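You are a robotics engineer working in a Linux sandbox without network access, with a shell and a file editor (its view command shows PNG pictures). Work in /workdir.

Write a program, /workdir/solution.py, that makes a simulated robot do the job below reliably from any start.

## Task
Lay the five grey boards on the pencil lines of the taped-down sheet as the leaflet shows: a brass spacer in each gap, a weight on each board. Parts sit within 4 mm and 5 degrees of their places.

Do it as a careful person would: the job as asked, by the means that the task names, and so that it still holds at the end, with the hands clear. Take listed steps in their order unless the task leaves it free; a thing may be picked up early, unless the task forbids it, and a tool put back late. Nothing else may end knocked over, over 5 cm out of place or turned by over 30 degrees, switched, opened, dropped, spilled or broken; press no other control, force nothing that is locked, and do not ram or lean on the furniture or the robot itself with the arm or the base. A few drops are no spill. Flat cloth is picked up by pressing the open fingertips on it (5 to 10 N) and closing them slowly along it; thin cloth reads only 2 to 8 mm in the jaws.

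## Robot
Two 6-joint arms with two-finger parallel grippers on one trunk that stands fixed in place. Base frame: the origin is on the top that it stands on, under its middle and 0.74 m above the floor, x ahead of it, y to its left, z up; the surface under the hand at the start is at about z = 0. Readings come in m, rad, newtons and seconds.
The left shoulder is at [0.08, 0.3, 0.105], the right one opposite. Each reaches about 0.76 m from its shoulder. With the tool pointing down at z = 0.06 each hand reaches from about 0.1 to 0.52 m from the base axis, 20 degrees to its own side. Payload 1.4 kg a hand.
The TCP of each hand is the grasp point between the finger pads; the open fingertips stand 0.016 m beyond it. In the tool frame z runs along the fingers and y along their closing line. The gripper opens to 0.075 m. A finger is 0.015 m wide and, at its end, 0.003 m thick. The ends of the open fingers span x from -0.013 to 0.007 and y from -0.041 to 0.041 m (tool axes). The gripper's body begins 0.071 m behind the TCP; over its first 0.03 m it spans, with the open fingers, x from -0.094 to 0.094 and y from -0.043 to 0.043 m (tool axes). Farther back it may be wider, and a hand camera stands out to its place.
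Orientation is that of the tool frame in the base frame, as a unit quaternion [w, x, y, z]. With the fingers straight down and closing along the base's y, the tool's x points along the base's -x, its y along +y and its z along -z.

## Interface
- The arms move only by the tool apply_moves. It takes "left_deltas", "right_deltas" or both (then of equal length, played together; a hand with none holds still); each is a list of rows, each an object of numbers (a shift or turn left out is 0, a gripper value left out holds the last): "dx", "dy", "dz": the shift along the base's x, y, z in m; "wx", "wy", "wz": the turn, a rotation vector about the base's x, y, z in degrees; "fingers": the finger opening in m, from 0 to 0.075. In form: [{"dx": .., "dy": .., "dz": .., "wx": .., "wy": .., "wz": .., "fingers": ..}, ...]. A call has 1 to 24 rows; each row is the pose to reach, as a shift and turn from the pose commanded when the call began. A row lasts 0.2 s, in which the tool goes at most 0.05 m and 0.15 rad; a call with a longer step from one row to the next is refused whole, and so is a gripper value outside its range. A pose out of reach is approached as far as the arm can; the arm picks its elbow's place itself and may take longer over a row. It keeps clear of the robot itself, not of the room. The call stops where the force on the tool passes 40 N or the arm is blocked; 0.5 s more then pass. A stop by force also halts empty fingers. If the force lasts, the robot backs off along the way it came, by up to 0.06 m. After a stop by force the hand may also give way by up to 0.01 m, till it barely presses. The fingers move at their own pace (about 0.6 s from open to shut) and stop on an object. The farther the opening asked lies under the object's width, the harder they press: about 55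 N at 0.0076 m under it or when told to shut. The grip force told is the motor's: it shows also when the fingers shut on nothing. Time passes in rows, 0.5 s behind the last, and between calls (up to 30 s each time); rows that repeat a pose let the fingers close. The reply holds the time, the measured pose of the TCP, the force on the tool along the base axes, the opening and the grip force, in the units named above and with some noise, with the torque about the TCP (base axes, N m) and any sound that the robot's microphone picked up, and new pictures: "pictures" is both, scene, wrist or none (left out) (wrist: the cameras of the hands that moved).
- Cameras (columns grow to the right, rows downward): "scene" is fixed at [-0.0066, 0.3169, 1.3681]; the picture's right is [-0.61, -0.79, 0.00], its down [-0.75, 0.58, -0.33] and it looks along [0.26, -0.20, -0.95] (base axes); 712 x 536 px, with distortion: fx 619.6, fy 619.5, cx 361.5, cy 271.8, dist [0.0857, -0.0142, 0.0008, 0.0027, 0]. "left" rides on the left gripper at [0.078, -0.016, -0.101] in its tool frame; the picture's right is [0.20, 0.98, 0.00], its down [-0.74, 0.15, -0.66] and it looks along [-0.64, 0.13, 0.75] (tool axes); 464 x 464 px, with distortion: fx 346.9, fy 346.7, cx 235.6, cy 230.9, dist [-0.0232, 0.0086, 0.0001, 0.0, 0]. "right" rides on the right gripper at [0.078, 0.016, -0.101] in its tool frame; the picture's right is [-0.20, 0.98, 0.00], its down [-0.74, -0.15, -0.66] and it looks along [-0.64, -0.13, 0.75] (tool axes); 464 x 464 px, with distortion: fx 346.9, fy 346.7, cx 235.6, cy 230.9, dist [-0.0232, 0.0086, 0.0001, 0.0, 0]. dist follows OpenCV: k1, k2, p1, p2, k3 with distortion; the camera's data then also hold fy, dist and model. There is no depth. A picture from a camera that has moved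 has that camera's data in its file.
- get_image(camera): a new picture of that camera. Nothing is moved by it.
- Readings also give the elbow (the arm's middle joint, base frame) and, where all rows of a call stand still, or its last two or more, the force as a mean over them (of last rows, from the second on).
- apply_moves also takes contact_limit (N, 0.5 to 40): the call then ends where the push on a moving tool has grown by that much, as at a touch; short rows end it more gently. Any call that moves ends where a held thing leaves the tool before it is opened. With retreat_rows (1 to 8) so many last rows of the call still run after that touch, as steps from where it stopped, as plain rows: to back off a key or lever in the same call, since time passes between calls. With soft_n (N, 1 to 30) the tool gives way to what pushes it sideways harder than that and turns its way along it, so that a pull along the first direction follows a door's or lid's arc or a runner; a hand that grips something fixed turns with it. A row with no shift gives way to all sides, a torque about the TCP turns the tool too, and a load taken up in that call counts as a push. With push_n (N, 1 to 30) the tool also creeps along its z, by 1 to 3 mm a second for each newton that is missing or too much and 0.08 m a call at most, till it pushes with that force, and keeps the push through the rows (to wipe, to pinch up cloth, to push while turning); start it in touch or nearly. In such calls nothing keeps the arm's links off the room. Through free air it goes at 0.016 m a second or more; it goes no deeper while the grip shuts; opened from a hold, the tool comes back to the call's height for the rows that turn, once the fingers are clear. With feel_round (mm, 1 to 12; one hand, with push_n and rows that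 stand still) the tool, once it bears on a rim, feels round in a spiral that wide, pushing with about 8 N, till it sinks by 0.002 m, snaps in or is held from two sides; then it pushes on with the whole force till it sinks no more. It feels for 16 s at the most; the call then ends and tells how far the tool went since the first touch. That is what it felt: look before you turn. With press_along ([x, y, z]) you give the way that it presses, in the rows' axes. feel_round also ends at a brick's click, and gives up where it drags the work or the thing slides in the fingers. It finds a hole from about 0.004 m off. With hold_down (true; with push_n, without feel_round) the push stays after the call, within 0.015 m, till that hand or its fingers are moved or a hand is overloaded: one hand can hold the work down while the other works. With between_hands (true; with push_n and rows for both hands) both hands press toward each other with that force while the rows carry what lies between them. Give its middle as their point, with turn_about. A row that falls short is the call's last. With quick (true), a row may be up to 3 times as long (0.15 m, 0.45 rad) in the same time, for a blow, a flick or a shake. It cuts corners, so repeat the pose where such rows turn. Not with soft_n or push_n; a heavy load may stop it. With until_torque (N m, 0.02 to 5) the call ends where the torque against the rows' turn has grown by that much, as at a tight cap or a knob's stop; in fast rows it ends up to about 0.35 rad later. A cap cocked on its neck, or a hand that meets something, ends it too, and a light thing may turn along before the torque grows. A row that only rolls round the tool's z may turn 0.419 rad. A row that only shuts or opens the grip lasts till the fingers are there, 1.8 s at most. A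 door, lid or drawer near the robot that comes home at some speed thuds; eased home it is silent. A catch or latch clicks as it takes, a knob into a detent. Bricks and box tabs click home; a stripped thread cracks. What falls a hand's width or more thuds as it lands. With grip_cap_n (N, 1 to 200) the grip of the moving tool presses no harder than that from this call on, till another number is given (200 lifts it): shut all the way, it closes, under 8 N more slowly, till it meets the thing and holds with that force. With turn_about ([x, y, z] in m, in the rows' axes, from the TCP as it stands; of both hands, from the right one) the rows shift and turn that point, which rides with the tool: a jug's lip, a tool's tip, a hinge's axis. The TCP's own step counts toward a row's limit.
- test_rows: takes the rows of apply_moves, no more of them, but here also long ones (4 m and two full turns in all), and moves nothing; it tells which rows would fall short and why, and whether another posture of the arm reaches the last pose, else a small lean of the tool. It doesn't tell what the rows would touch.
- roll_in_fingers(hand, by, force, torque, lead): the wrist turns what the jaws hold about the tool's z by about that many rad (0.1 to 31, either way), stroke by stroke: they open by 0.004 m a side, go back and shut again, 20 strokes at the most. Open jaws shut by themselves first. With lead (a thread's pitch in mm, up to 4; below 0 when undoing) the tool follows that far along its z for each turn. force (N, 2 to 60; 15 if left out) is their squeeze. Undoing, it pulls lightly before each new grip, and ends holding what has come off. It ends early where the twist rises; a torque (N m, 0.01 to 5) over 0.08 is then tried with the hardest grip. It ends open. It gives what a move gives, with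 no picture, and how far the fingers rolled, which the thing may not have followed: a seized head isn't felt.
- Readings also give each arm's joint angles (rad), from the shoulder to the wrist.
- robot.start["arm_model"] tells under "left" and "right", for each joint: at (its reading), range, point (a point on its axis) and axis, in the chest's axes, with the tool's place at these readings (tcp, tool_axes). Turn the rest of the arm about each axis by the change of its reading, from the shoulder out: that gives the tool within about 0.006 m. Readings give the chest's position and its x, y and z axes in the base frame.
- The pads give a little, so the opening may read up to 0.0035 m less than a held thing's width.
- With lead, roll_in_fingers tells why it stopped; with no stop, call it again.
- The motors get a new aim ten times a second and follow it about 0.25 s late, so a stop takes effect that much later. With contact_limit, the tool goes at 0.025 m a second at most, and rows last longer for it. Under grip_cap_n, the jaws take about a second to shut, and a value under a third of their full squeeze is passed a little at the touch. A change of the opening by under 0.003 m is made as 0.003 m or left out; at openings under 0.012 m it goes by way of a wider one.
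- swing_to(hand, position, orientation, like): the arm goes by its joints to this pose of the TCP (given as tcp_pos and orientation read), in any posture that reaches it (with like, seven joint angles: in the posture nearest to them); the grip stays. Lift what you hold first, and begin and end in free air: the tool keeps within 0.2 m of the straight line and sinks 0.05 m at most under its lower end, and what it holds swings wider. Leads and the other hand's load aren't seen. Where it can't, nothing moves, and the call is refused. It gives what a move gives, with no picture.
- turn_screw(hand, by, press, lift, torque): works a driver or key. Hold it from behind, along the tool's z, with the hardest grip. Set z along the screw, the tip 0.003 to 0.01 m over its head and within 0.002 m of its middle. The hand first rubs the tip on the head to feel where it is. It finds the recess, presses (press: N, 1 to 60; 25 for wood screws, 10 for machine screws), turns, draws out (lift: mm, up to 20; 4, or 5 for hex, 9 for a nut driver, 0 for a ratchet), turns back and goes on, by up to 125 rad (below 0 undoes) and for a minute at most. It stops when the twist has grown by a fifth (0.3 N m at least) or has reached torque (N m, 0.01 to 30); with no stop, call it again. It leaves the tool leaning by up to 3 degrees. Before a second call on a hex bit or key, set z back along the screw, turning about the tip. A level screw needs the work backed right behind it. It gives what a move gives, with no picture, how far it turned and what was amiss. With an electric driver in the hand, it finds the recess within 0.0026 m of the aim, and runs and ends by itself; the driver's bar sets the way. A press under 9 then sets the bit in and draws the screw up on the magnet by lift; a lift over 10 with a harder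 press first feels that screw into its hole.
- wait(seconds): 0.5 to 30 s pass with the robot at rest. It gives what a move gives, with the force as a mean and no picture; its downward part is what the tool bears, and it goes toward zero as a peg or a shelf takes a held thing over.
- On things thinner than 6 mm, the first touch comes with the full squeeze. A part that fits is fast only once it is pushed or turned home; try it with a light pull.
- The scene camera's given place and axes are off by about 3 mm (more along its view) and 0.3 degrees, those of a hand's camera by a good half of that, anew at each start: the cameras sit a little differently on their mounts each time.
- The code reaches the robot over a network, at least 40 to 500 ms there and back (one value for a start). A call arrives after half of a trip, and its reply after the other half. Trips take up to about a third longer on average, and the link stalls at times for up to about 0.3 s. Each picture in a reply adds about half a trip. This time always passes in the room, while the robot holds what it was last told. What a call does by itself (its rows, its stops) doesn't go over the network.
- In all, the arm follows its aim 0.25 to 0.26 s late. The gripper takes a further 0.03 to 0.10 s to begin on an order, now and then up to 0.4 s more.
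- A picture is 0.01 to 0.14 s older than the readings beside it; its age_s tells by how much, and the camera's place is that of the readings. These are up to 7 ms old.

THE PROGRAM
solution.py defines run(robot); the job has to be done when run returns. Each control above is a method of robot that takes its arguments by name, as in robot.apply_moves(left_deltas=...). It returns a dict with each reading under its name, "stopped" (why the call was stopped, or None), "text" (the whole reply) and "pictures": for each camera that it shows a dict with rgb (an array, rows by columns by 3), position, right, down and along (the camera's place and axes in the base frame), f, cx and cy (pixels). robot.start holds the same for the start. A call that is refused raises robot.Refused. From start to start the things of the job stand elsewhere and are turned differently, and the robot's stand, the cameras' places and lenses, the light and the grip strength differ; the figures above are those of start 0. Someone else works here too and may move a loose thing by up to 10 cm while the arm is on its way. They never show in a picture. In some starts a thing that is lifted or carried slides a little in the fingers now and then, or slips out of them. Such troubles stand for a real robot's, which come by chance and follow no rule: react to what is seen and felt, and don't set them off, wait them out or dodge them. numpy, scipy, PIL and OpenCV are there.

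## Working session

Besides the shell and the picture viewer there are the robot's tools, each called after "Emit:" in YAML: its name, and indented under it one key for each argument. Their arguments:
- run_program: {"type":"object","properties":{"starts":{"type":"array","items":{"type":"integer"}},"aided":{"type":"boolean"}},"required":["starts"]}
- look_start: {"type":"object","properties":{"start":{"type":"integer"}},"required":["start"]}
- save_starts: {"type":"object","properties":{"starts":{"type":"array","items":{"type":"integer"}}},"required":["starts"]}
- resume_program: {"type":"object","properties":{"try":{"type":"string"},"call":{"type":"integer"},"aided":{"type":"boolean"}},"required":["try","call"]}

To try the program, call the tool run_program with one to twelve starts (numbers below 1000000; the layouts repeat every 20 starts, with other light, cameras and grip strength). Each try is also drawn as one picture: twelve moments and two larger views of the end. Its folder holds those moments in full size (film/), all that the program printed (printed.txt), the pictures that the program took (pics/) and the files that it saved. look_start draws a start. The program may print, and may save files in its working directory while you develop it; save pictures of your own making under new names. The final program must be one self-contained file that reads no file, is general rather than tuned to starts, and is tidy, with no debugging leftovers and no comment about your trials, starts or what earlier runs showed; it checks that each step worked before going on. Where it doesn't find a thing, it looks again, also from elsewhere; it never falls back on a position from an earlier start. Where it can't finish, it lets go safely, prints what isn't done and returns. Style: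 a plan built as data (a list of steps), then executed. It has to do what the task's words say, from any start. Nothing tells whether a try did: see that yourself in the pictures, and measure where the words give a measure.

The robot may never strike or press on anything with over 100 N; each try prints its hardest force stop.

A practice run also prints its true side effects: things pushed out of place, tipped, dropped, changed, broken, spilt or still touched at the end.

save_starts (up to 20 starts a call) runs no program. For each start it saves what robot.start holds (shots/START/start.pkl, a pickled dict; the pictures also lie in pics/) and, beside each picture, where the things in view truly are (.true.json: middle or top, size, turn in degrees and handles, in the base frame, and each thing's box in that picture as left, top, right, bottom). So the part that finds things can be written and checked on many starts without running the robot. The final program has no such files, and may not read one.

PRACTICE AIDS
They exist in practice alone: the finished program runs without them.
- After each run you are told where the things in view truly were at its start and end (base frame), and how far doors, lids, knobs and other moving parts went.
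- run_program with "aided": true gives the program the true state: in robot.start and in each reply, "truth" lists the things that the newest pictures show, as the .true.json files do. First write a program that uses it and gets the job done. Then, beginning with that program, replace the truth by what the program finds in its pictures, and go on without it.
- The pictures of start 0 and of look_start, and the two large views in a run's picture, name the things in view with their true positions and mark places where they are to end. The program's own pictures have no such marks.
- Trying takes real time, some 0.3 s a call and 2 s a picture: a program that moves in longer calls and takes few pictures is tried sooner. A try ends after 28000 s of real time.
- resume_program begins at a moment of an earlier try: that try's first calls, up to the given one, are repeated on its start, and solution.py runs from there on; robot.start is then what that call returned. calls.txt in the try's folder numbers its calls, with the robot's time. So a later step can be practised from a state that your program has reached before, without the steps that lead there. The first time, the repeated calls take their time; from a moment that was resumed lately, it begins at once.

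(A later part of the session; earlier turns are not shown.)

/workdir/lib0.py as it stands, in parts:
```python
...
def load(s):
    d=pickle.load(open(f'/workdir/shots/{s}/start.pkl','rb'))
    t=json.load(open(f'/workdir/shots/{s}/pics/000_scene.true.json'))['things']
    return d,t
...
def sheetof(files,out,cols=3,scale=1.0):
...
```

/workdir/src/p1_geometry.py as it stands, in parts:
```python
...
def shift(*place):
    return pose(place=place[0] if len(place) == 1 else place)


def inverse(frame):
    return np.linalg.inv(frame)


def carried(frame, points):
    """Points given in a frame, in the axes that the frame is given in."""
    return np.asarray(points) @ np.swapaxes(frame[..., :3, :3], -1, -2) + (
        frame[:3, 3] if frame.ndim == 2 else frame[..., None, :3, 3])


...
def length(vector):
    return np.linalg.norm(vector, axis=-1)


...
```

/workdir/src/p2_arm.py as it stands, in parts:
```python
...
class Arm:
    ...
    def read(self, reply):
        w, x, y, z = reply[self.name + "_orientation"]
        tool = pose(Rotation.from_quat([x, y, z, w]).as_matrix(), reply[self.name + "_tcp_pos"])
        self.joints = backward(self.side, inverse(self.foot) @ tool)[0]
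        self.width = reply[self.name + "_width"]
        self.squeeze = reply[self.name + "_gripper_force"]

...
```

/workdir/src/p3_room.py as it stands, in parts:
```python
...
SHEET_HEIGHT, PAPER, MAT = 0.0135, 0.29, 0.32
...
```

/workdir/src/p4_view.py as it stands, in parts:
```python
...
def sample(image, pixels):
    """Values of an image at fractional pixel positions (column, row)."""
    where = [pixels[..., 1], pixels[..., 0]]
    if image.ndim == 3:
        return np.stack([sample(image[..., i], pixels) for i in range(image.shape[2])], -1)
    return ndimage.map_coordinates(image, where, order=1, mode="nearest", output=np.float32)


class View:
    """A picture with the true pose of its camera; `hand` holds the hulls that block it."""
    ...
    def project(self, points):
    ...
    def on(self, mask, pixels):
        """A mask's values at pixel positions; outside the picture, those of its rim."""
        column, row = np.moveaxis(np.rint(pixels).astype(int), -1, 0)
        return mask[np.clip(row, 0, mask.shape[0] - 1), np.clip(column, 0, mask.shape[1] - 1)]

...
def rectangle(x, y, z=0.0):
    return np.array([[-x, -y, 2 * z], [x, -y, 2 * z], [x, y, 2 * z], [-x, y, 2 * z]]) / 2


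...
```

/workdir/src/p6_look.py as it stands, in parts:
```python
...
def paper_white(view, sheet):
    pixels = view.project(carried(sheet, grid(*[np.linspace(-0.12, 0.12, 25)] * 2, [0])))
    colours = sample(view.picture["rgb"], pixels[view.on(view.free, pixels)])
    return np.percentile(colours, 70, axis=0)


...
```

```bash
cd /workdir && cat > t2.py <<'E'
import pickle,numpy as np
np.set_printoptions(precision=1,suppress=True,linewidth=200,formatter={'float':lambda x:'%5.1f'%x})
for run,h,ks in (('007_start0','right',(0,1,2,5)),('007_start3','right',(3,6)),('007_start18','left',(0,1))):
    d=pickle.load(open(f'runs/{run}/data.pkl','rb'))
    for k in ks:
        print(run,h,k)
        prev=None
        for j,a,g in d[h]['servo'][k]:
            print('  err',(j-g)*1e3,'lead',(a-j)*1e3,'' if prev is None else 'moved '+str((j-prev)*1e3)); prev=j
E
python3 t2.py; tail -3 runs/007_start6/calls.txt | cut -c1-700
```

```text
007_start0 right 0
  err [ -0.3   2.5   3.4  -0.5  -2.9   0.7] lead [ -2.7   4.5   2.6  -4.0  -2.1  -7.7] 
  err [ -2.3   2.1  -9.1  14.2   1.2  -4.6] lead [ -0.7  -9.1   3.1  -9.7   3.8  -2.4] moved [ -2.0  -0.3 -12.5  14.7   4.0  -5.3]
  err [  2.4  -2.4   5.4   2.2  -1.3   2.8] lead [  0.6  -4.6   0.6  -6.7  -3.7   4.2] moved [  4.6  -4.5  14.5 -12.0  -2.4   7.4]
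  err [ -2.6  -1.1   6.5  -5.3   0.2  -7.2] lead [ -0.4   8.1 -12.5   0.8   4.8   0.2] moved [ -4.9   1.2   1.1  -7.6   1.5 -10.0]
  err [ -0.4   1.3   2.6   0.8   3.2   1.4] lead [  3.4   5.7  -8.6   3.7   1.8   5.6] moved [  2.2   2.4  -4.0   6.1   3.0   8.5]
  err [  1.5   0.1   5.3  -1.3   4.0   2.2] lead [  1.5   6.9 -11.3   5.8   1.0   4.8] moved [  1.8  -1.2   2.7  -2.1   0.9   0.8]
007_start0 right 1
  err [  0.7   3.8   5.3   1.1   3.8   6.8] lead [ -3.7   3.2   0.7  -5.6   0.9   0.2] 
  err [ -0.6   1.3   4.2  -4.0  -0.2   0.9] lead [ -2.4  -6.9  -9.0  -1.6  -3.8  -6.5] moved [ -1.2  -2.5  -1.1  -5.2  -4.0  -6.0]
  err [ -1.3  -5.3   6.6  -6.6  -1.1   1.0] lead [ -1.7  -1.5 -15.6  10.2  -2.9  -7.4] moved [ -0.7  -6.6   2.4  -2.6  -0.9   0.1]
  err [  2.9  -2.5  -4.9   5.6   4.7  -2.6] lead [ -0.5   8.1 -10.7   4.6  -0.7  -4.8] moved [  4.1   2.8 -11.5  12.2   5.7  -3.5]
  err [  3.2  -1.4   7.8  -4.6   4.4   8.0] lead [ -3.6   9.6  -3.0   1.0  -5.0  -2.4] moved [  0.3   1.1  12.7 -10.2  -0.3  10.6]
  err [  2.9  -1.4   8.2  -5.0   4.2   7.8] lead [ -3.3   9.6  -3.4   1.4  -4.9  -2.2] moved [ -0.3   0.0   0.4  -0.4  -0.1  -0.3]
007_start0 right 2
  err [  0.4  -1.6   3.9   3.1   3.6  -8.3] lead [ -3.1  -5.2   2.1  -7.6   1.4   1.3] 
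  err [  0.2  -1.8   7.7  -2.5  -0.4   6.4] lead [ -2.9   8.8 -13.7  -2.0  -4.6   0.6] moved [ -0.2  -0.3   3.8  -5.5  -4.1  14.7]
  err [ -1.7  -2.3   5.4  -1.8   1.7  -4.1] lead [ -1.1   9.3 -11.4   6.3   3.3  -2.9] moved [ -1.8  -0.5  -2.3   0.7   2.2 -10.4]
  err [  0.5   5.8  -8.4   7.7  -1.8   4.9] lead [  2.5   1.2   2.4  -3.2  -3.2   2.1] moved [  2.2   8.1 -13.9   9.5  -3.5   8.9]
  err [ -3.2  -1.5   7.7  -4.8   1.3  -5.5] lead [  0.2  -5.5  -1.7   0.3   3.7  -1.5] moved [ -3.7  -7.3  16.2 -12.6   3.1 -10.4]
  err [ -3.2  -1.5   7.7  -4.8   1.3  -5.5] lead [  0.2  -5.5  -1.7   0.3   3.7  -1.5] moved [  0.0   0.0   0.0   0.0   0.0   0.0]
007_start0 right 5
  err [  2.9  -8.5  16.2  -7.3  -0.4   2.8] lead [  0.1   1.5 -10.2   2.8  -4.6   4.2] 
  err [ -0.1  -8.0  12.1  -7.6  -0.2   1.4] lead [ -2.3   9.4 -22.4  10.4  -4.8  -7.0] moved [ -3.0   0.5  -4.1  -0.3   0.2  -1.5]
  err [  0.9  -4.3  -3.9  -3.2   0.6   0.8] lead [ -3.3  13.8 -18.4  13.6  -5.6  -7.8] moved [  1.0   3.6 -16.0   4.4   0.8  -0.6]
  err [ -1.0   5.4  13.6   7.9   0.3  -5.4] lead [ -2.3   8.4  -8.8   5.7  -5.3  -2.4] moved [ -1.9   9.7  17.5  11.1  -0.3  -6.2]
  err [  1.7   0.1   9.4  -5.2  -2.7   6.1] lead [  0.7  -5.7 -18.2   1.6  -2.3  -0.5] moved [  2.7  -5.3  -4.3 -13.0  -3.0  11.5]
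  err [  1.3  -0.7   6.9  -6.1  -4.3   5.7] lead [  1.1  -4.9 -15.7   2.5  -0.7  -0.1] moved [ -0.5  -0.8  -2.5  -0.9  -1.6  -0.3]
007_start3 right 3
  err [  0.5  -1.0   3.6  -0.9  -0.7   2.3] lead [  2.1  -6.4   2.4  -3.6  -4.3   4.7] 
  err [ -4.0  -0.7   5.9  -2.3  -6.8  -4.9] lead [  6.6   6.3 -10.7   5.9   1.8  -0.7] moved [ -4.5   0.2   2.4  -1.4  -6.1  -7.2]
  err [  1.7  -3.0   0.1  -0.7  -5.6  -3.2] lead [  5.0   9.3 -10.9   6.6   7.4   8.8] moved [  5.7  -2.2  -5.8   1.6   1.2   1.6]
  err [ -3.1   2.2  -5.5   8.0   5.4   6.2] lead [  0.7   7.1  -5.2  -2.2   2.0   2.6] moved [ -4.8   5.1  -5.7   8.7  10.9   9.5]
  err [  0.6  -6.2  23.4 -13.0   3.5  -3.5] lead [  0.1   0.6 -18.6  10.9  -7.5  -2.1] moved [  3.7  -8.4  28.9 -21.1  -1.9  -9.7]
  err [  0.3  -4.3  20.1  -9.3   2.7  -4.6] lead [  0.4  -1.3 -15.3   7.2  -6.7  -1.0] moved [ -0.2   1.9  -3.3   3.7  -0.7  -1.1]
007_start3 right 6
  err [ -0.1  -2.3  -0.7   2.9  -4.7   5.9] lead [  3.1   9.3   6.7  -7.4  -0.3   1.2] 
  err [  1.2   2.7   2.8  -1.1   2.1  -3.8] lead [  1.8   4.3   3.2  -3.4   2.9  -3.2] moved [  1.3   5.0   3.6  -4.0   6.8  -9.6]
  err [ -2.9  -0.4   1.9  -0.3  -1.3   6.7] lead [ -0.1  -6.6  -7.9   4.8  -3.7   0.3] moved [ -4.0  -3.1  -1.0   0.8  -3.4  10.4]
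  err [  2.2  -2.1  -1.8   3.7   2.3  -1.6] lead [  0.8  -4.9  -4.2   0.8   2.7  -5.4] moved [  5.1  -1.7  -3.7   4.0   3.6  -8.3]
  err [  1.3  -0.7  20.2 -12.0  -0.3   4.7] lead [ -4.3   7.7 -14.2   7.5  -4.7   2.3] moved [ -0.9   1.4  22.0 -15.8  -2.6   6.3]
  err [ -1.6   0.2  16.5  -7.1  -1.2   6.8] lead [ -1.4   6.8 -10.5   2.6  -3.8   0.2] moved [ -2.8   0.8  -3.7   5.0  -0.8   2.1]
007_start18 left 0
  err [ -2.2   5.1  -1.7   2.5  -5.7   1.0] lead [  5.2   1.9   7.7  -7.0   0.7   6.0] 
  err [ -1.5  -1.3   3.3   0.3   0.2  -4.2] lead [  4.5  -5.7   2.7  -4.8   4.8  -2.8] moved [  0.8  -6.4   4.9  -2.3   5.9  -5.2]
  err [ -1.2   0.4   3.1  -5.4   0.8   0.5] lead [  4.2   6.6  -9.1   0.9   4.2   6.5] moved [  0.3   1.8  -0.1  -5.7   0.6   4.7]
  err [  1.6  -1.1  -1.5   2.6  -3.4  -2.5] lead [  1.4  -5.9  -4.5   1.9  -1.6  -4.5] moved [  2.8  -1.5  -4.6   8.0  -4.1  -3.0]
  err [ -4.3   6.7  -0.5   0.1   0.1   0.2] lead [  1.3   0.3   6.5  -4.6   4.9   6.8] moved [ -5.9   7.7   0.9  -2.5   3.5   2.8]
  err [ -3.6   4.6   1.4  -1.8   0.2  -0.8] lead [  0.6   2.4   4.6  -2.7   4.8   7.8] moved [  0.6  -2.0   2.0  -1.9   0.1  -1.1]
007_start18 left 1
  err [ -0.8   7.1 -12.9   5.9   2.8  -2.2] lead [ -2.2 -14.1  18.9 -10.4   2.0  -4.8] 
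  err [  2.9  -7.1  16.5 -11.2  -2.0   6.3] lead [ -0.5  -6.9   2.3   0.7  -2.0  -0.7] moved [  3.7 -14.2  29.4 -17.1  -4.8   8.5]
  err [  0.8  -4.9   4.8  -3.5   4.6   3.7] lead [ -1.4  10.5  -9.6   4.2  -0.6  -4.4] moved [ -2.1   2.2 -11.8   7.7   6.6  -2.6]
  err [  0.1   6.9  -8.6   3.8   2.2  -3.1] lead [ -1.5   3.6  -1.0   0.5  -2.8  -1.3] moved [ -0.7  11.8 -13.4   7.2  -2.5  -6.9]
  err [  2.2   2.9  -5.8   3.7  -1.0   3.6] lead [ -3.5  -8.5  10.6  -7.3  -1.8   2.0] moved [  2.1  -4.0   2.8  -0.1  -3.2   6.8]
  err [  0.4   2.5  -2.7   1.0  -1.1   3.7] lead [ -1.7  -8.1   7.5  -4.6  -1.7   1.9] moved [ -1.8  -0.4   3.1  -2.7  -0.1   0.1]
44 86.4 s apply_moves
45 88.5 s apply_moves
46 90.1 s apply_moves
```

```bash
cd /workdir && cat > plot.py <<'E'
import numpy as np,cv2
def scatter(sets,xl,yl,title='',size=400,grid=None,line=False):
    im=np.full((size,size,3),255,np.uint8); f=lambda x,y:(int((x-xl[0])/(xl[1]-xl[0])*size),int(size-(y-yl[0])/(yl[1]-yl[0])*size))
    g=grid or ((xl[1]-xl[0])/8,(yl[1]-yl[0])/8)
    for x in np.arange(np.ceil(xl[0]/g[0])*g[0],xl[1],g[0]): cv2.line(im,f(x,yl[0]),f(x,yl[1]),(120,)*3 if abs(x)<1e-9 else (225,)*3); cv2.putText(im,'%g'%round(x,4),(f(x,0)[0]+1,size-3),0,0.33,(0,0,0))
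    for y in np.arange(np.ceil(yl[0]/g[1])*g[1],yl[1],g[1]): cv2.line(im,f(xl[0],y),f(xl[1],y),(120,)*3 if abs(y)<1e-9 else (225,)*3); cv2.putText(im,'%g'%round(y,4),(1,f(0,y)[1]-1),0,0.33,(0,0,0))
    cols=[(220,0,0),(0,0,220),(0,150,0),(200,120,0),(150,0,150),(0,150,150),(0,0,0),(130,130,130),(255,100,180)]
    for k,(x,y) in enumerate(sets):
        P=[f(a,b) for a,b in zip(x,y) if np.isfinite(a+b) and abs(a+b)<1e5]
        for p in P: cv2.circle(im,p,1,cols[k%9],-1)
        if line and P: cv2.polylines(im,[np.array(P)],False,cols[k%9])
    cv2.putText(im,title,(30,14),0,0.5,(0,0,0)); cv2.rectangle(im,(0,0),(size-1,size-1),(0,0,0)); return im
E
cat > t2.py <<'E'
import pickle,numpy as np,glob
from plot import scatter; from lib0 import sheetof
A=[]
for f in glob.glob('runs/007*/data.pkl'):
    d=pickle.load(open(f,'rb'))
    for h in('left','right'):
        for rec in d.get(h,{}).get('servo',[]):
            for (j0,a0,g),(j1,a1,_) in zip(rec,rec[1:]): A.append([a1-j0,j1-j0,a0-j0,j0/1e3])
A=np.array(A)*1e3; near=A[:,3,2]>1.2
print(len(A),near.sum())
sheetof([scatter([(A[near,0,j],A[near,1,j]),(A[~near,0,j],A[~near,1,j])],(-20,20),(-20,20),'joint %d'%j,500) for j in range(6)],'v/s.png',3)
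E
python3 t2.py
```

```text
755 431
```

View /workdir/v/s.png

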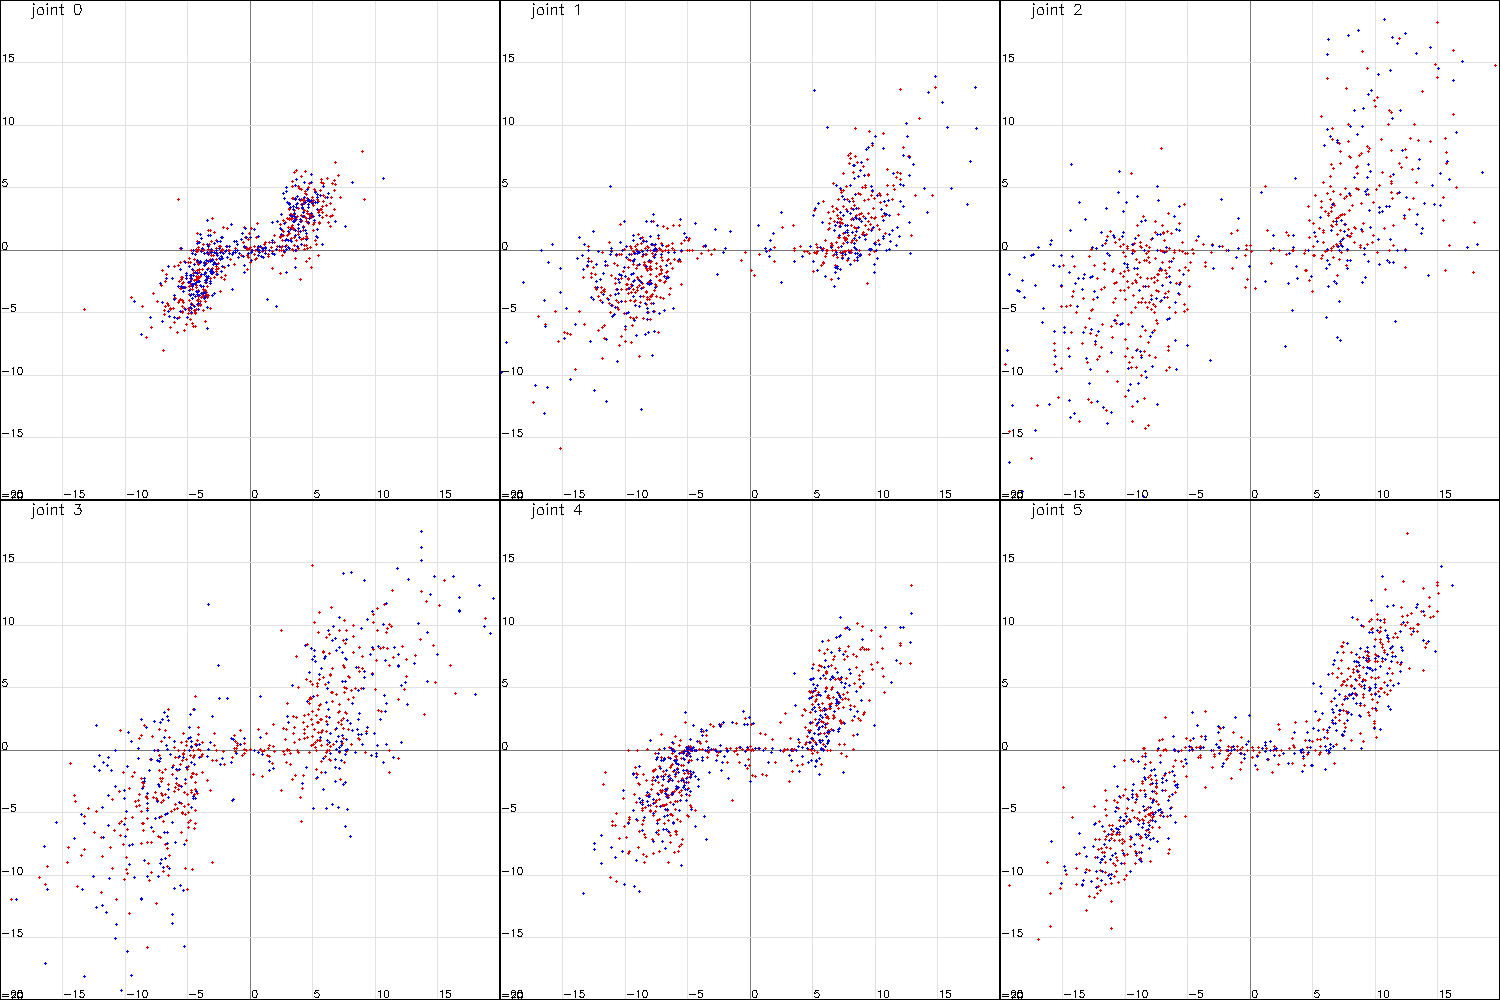

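```bash
cd /workdir && cat > dl.py <<'E'
import pickle,glob,json,time,sys
for _f in sorted(glob.glob('/workdir/src/p*.py')): exec(compile(open(_f).read(),_f,'exec'))
import lib0
from lib0 import sheetof
from plot import scatter
np.set_printoptions(precision=2,suppress=True,linewidth=170)
def alltruth(n):
    out=[]
    for f in glob.glob(f'/workdir/shots/{n%20}/pics/*.true.json'):
        for t in json.load(open(f))['things']:
            if not any(o['name']==t['name'] and length(np.array(o['centre'])-t['centre'])<0.004 for o in out): out.append(t)
    return out
def toworld(sheet,n):
    t=[x for x in alltruth(n) if x['name']=='grey floor board']
    c=np.array(t[0]['centre'][:2])+[-0.143,0.358] if t else sheet[:2,3]
    c=np.round((c-[.372,.008])/.05)*.05+[.372,.008]
    return sheet@inverse(shift(*c,SHEET_HEIGHT))
def mkview(e,white=None):
    p=dict(e['picture'],rgb=cv2.imdecode(e['picture']['rgb'],1)); v=View(p,e['camera'],e['white'] if white is None else white,e['hand']); v.tag=e['tag']; v.name=e['name']; v.e=e; return v
def loadrun(run):
    d=pickle.load(open(f'/workdir/runs/{run}/data.pkl','rb')); n=int(run.split('start')[1]); V=[]
    for e in d['views']:
        if e['tag']=='cal': continue
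        v=mkview(e)
        if e['name']=='scene': v=mkview(e,paper_white(v,d['sheet']))
        V.append(v)
    W=toworld(d['sheet'],n); T=alltruth(n)
    for t in T: t['at']=carried(W,t['centre'])
    return d,V,T
def show(v,gamma=0.75): return (255*np.clip(v.rgb*0.9,0,1)**gamma).astype(np.uint8)
RUNS=[f'007_start{n}' for n in (0,1,3,5,10,11,12,13,16,18)]
E
cat > t3.py <<'E'
from dl import *
d,V,T=loadrun('007_start13'); print(len(V))
ims=[]
for v in V[1:]:
    im=show(v).copy(); im[~v.free]//=2
    for t in T:
        u=v.project(t['at']); cv2.circle(im,tuple(np.rint(u).astype(int)),3,(255,0,255),-1)
    ims.append(im)
sheetof(ims[:28],'v/s.png',7,0.6)
E
python3 t3.py
```

```text
30
```

View /workdir/v/s.png

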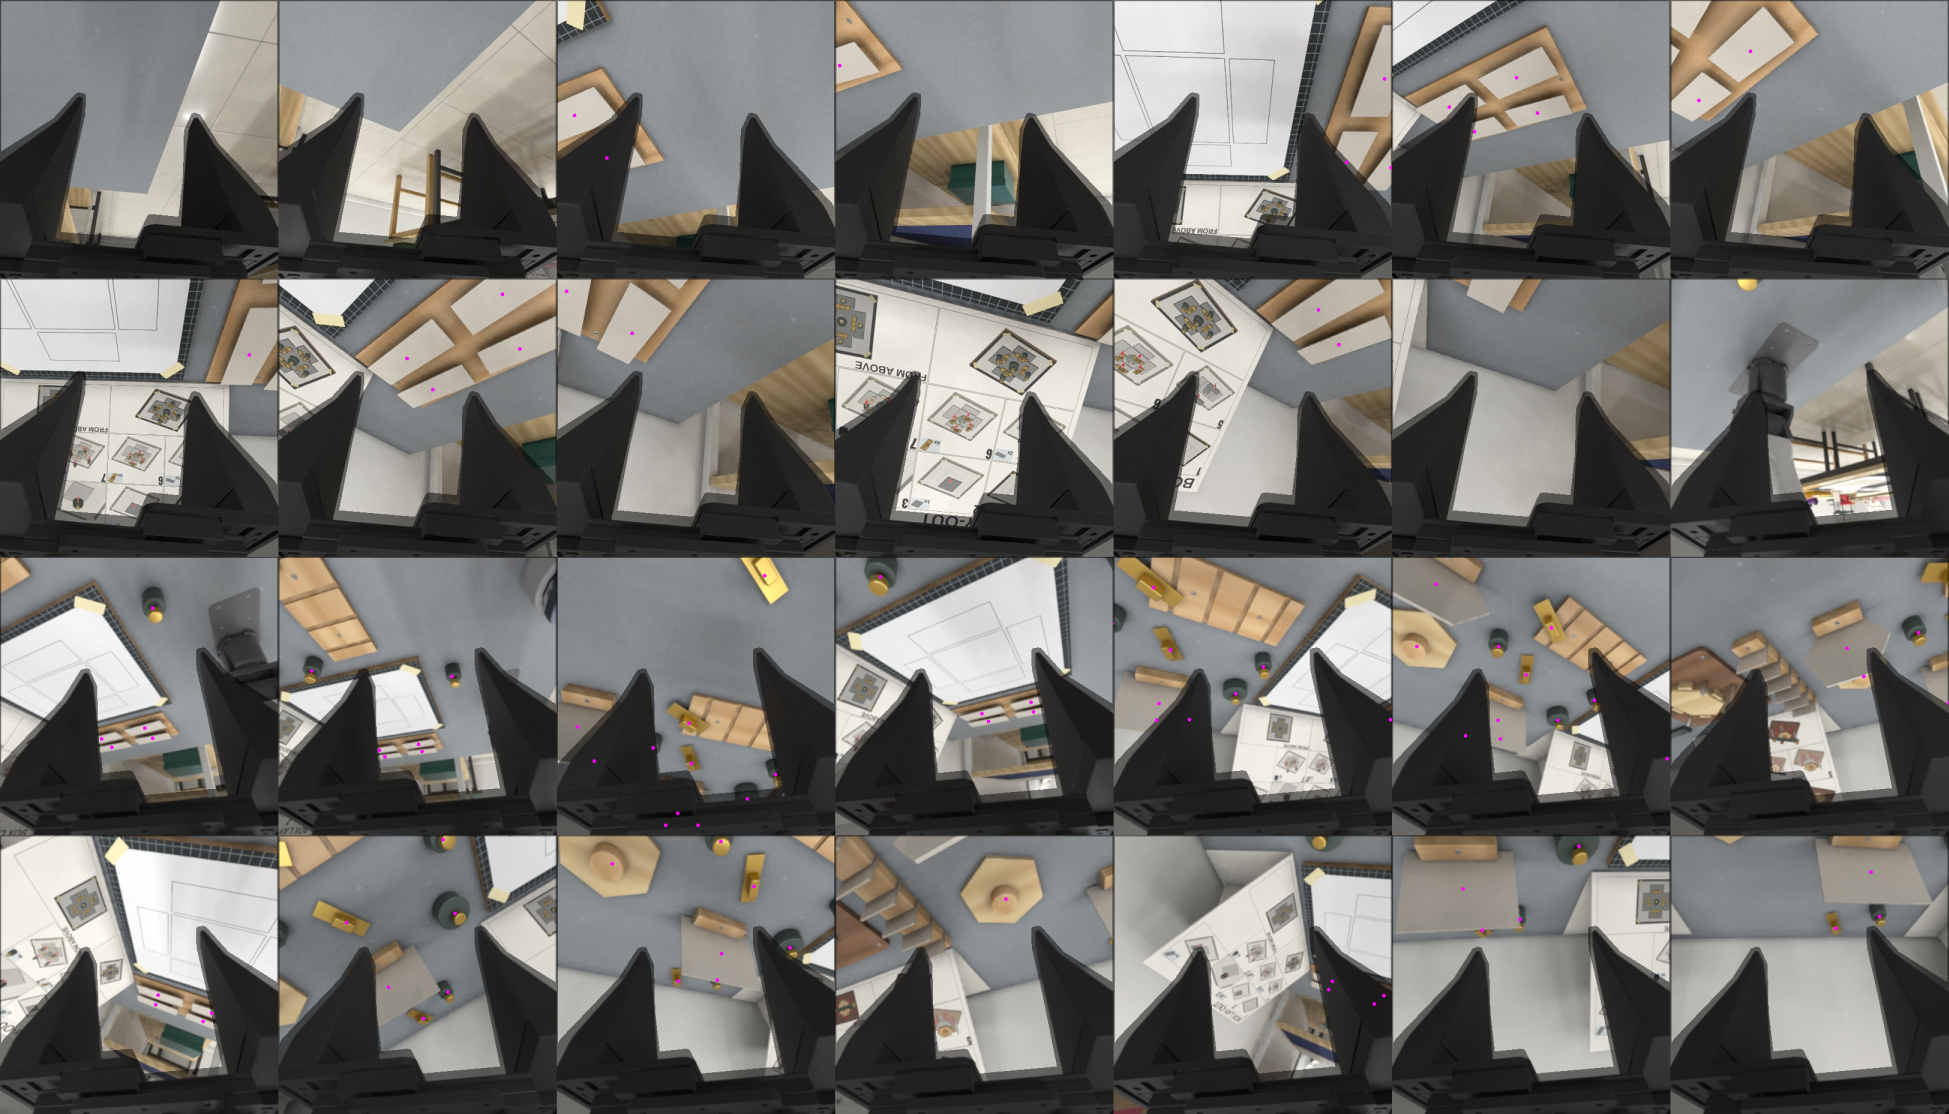

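```bash
cd /workdir && cat > t4.py <<'E'
from dl import *
C={k:[] for k in('spacer','table','green','wood','wall','floor','mat','pad','leaflet')}
rng=np.random.default_rng(0)
for run in RUNS:
    d,V,T=loadrun(run); S=d['sheet']
    ctr=np.array([t['at'] for t in T]); 
    tab=carried(S,np.c_[rng.uniform(-.2,.15,60),rng.uniform(-.6,.2,60),np.full(60,-.0135)])
    tab=tab[(length(tab[:,None,:2]-ctr[:,:2]).min(1)>.1)&(np.abs(carried(inverse(S),tab)).max(1)>.18)&(length(tab)>.15)&(length(tab-[.06,-.3,0])>.13)]
    P={k:[] for k in C}; P['table']=list(tab)
    for t in T:
        n=t['name']; a=t['at']
        if 'spacer' in n: P['spacer']+=list(a+rng.normal(0,.0015,(5,3)))
        if 'weight' in n: P['green']+=list(a-[0,0,.015]+rng.normal(0,.002,(4,3)))
        if n in('long wall board','short wall board'): P['wall']+=list(a+rng.uniform(-.015,.015,(3,3))*[1,1,0])
        if 'floor' in n: P['floor']+=list(a+rng.uniform(-.025,.04,(10,3))*[0,1,1])
        if 'pad' in n: P['pad']+=list(a+rng.uniform(-.03,.03,(6,3))*[1,1,0]-[0,0,.008])
    P['wood']=list(carried(S,np.c_[rng.uniform(-.06,-.02,8),rng.uniform(-.3,-.2,8),np.full(8,-.005)]))+list(carried(S,np.c_[rng.uniform(.015,.025,8),rng.uniform(.23,.34,8),np.full(8,-.005)]))
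    P['mat']=list(carried(S,np.c_[rng.uniform(-.1,.1,14),np.tile([-.152,.152],7),np.zeros(14)]))
    P['leaflet']=list(carried(S,np.c_[np.full(10,.2),rng.uniform(-.15,.2,10),np.full(10,.01)]))
    for v in V:
        if v.name=='scene': continue
        rgb=cv2.GaussianBlur(v.rgb,(0,0),1)
        for k,p in P.items():
            if not p: continue
            p=np.array(p); u=v.project(p); m=v.on(v.free,u)&(length(p-v.place)<.45)
            if k not in('floor','wall','leaflet'): m&=p[:,0]<S[0,3]+.14
            C[k]+=list(sample(rgb,u[m]))
F={}
for k,c in C.items():
    c=np.log(np.array(c)+0.02); F[k]=np.c_[c[:,0]-c[:,2],c[:,1]-(c[:,0]+c[:,2])/2,np.log(np.exp(c).mean(1))]; print(k,len(c),*[np.percentile(F[k][:,i],[5,25,50,75,95]) for i in range(3)])
sheetof([scatter([(f[:,0],f[:,1]) for f in F.values()],(-.3,2.1),(-.1,.7),'warm/green',900,(.2,.05)),scatter([(f[:,0],f[:,1]) for f in F.values()],(-.3,.4),(-.08,.2),'zoom',900,(.05,.02)),scatter([(f[:,0],f[:,2]) for f in F.values()],(-.3,.5),(-2.2,.3),'warm/bright',900,(.05,.2)),scatter([(f[:,1],f[:,2]) for f in F.values()],(-.1,.2),(-2.2,.3),'green/bright',900,(.02,.2))],'v/s.png',2,0.8)
E
python3 t4.py
```

```text
spacer 390 [0.76 1.02 1.1  1.29 2.02] [0.22 0.27 0.29 0.34 0.53] [-1.39 -1.12 -0.81 -0.65 -0.12]
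table 134 [-0.08 -0.07 -0.06 -0.05  0.69] [-0.    0.    0.01  0.01  0.08] [-0.81 -0.66 -0.56 -0.51 -0.37]
green 448 [-0.13 -0.09 -0.06 -0.04  0.03] [0.08 0.1  0.11 0.13 0.15] [-1.96 -1.81 -1.58 -1.29 -1.11]
wood 534 [0.19 0.58 0.64 0.7  0.8 ] [0.02 0.05 0.06 0.07 0.1 ] [-1.01 -0.74 -0.57 -0.41 -0.24]
wall 442 [0.11 0.12 0.13 0.14 0.15] [0.01 0.02 0.02 0.02 0.02] [-0.46 -0.36 -0.29 -0.24 -0.16]
floor 474 [0.13 0.14 0.16 0.18 0.2 ] [0.01 0.01 0.02 0.02 0.02] [-0.75 -0.65 -0.59 -0.54 -0.46]
mat 493 [-0.15 -0.12 -0.1  -0.08 -0.06] [0.   0.02 0.02 0.03 0.04] [-1.93 -1.76 -1.61 -1.42 -1.24]
pad 243 [0.15 0.53 0.58 0.65 0.74] [0.02 0.08 0.08 0.09 0.1 ] [-0.87 -0.64 -0.48 -0.37 -0.25]
leaflet 454 [0.04 0.06 0.07 0.08 0.29] [0.01 0.01 0.01 0.02 0.05] [-1.08 -0.77 -0.27 -0.09 -0.01]
```

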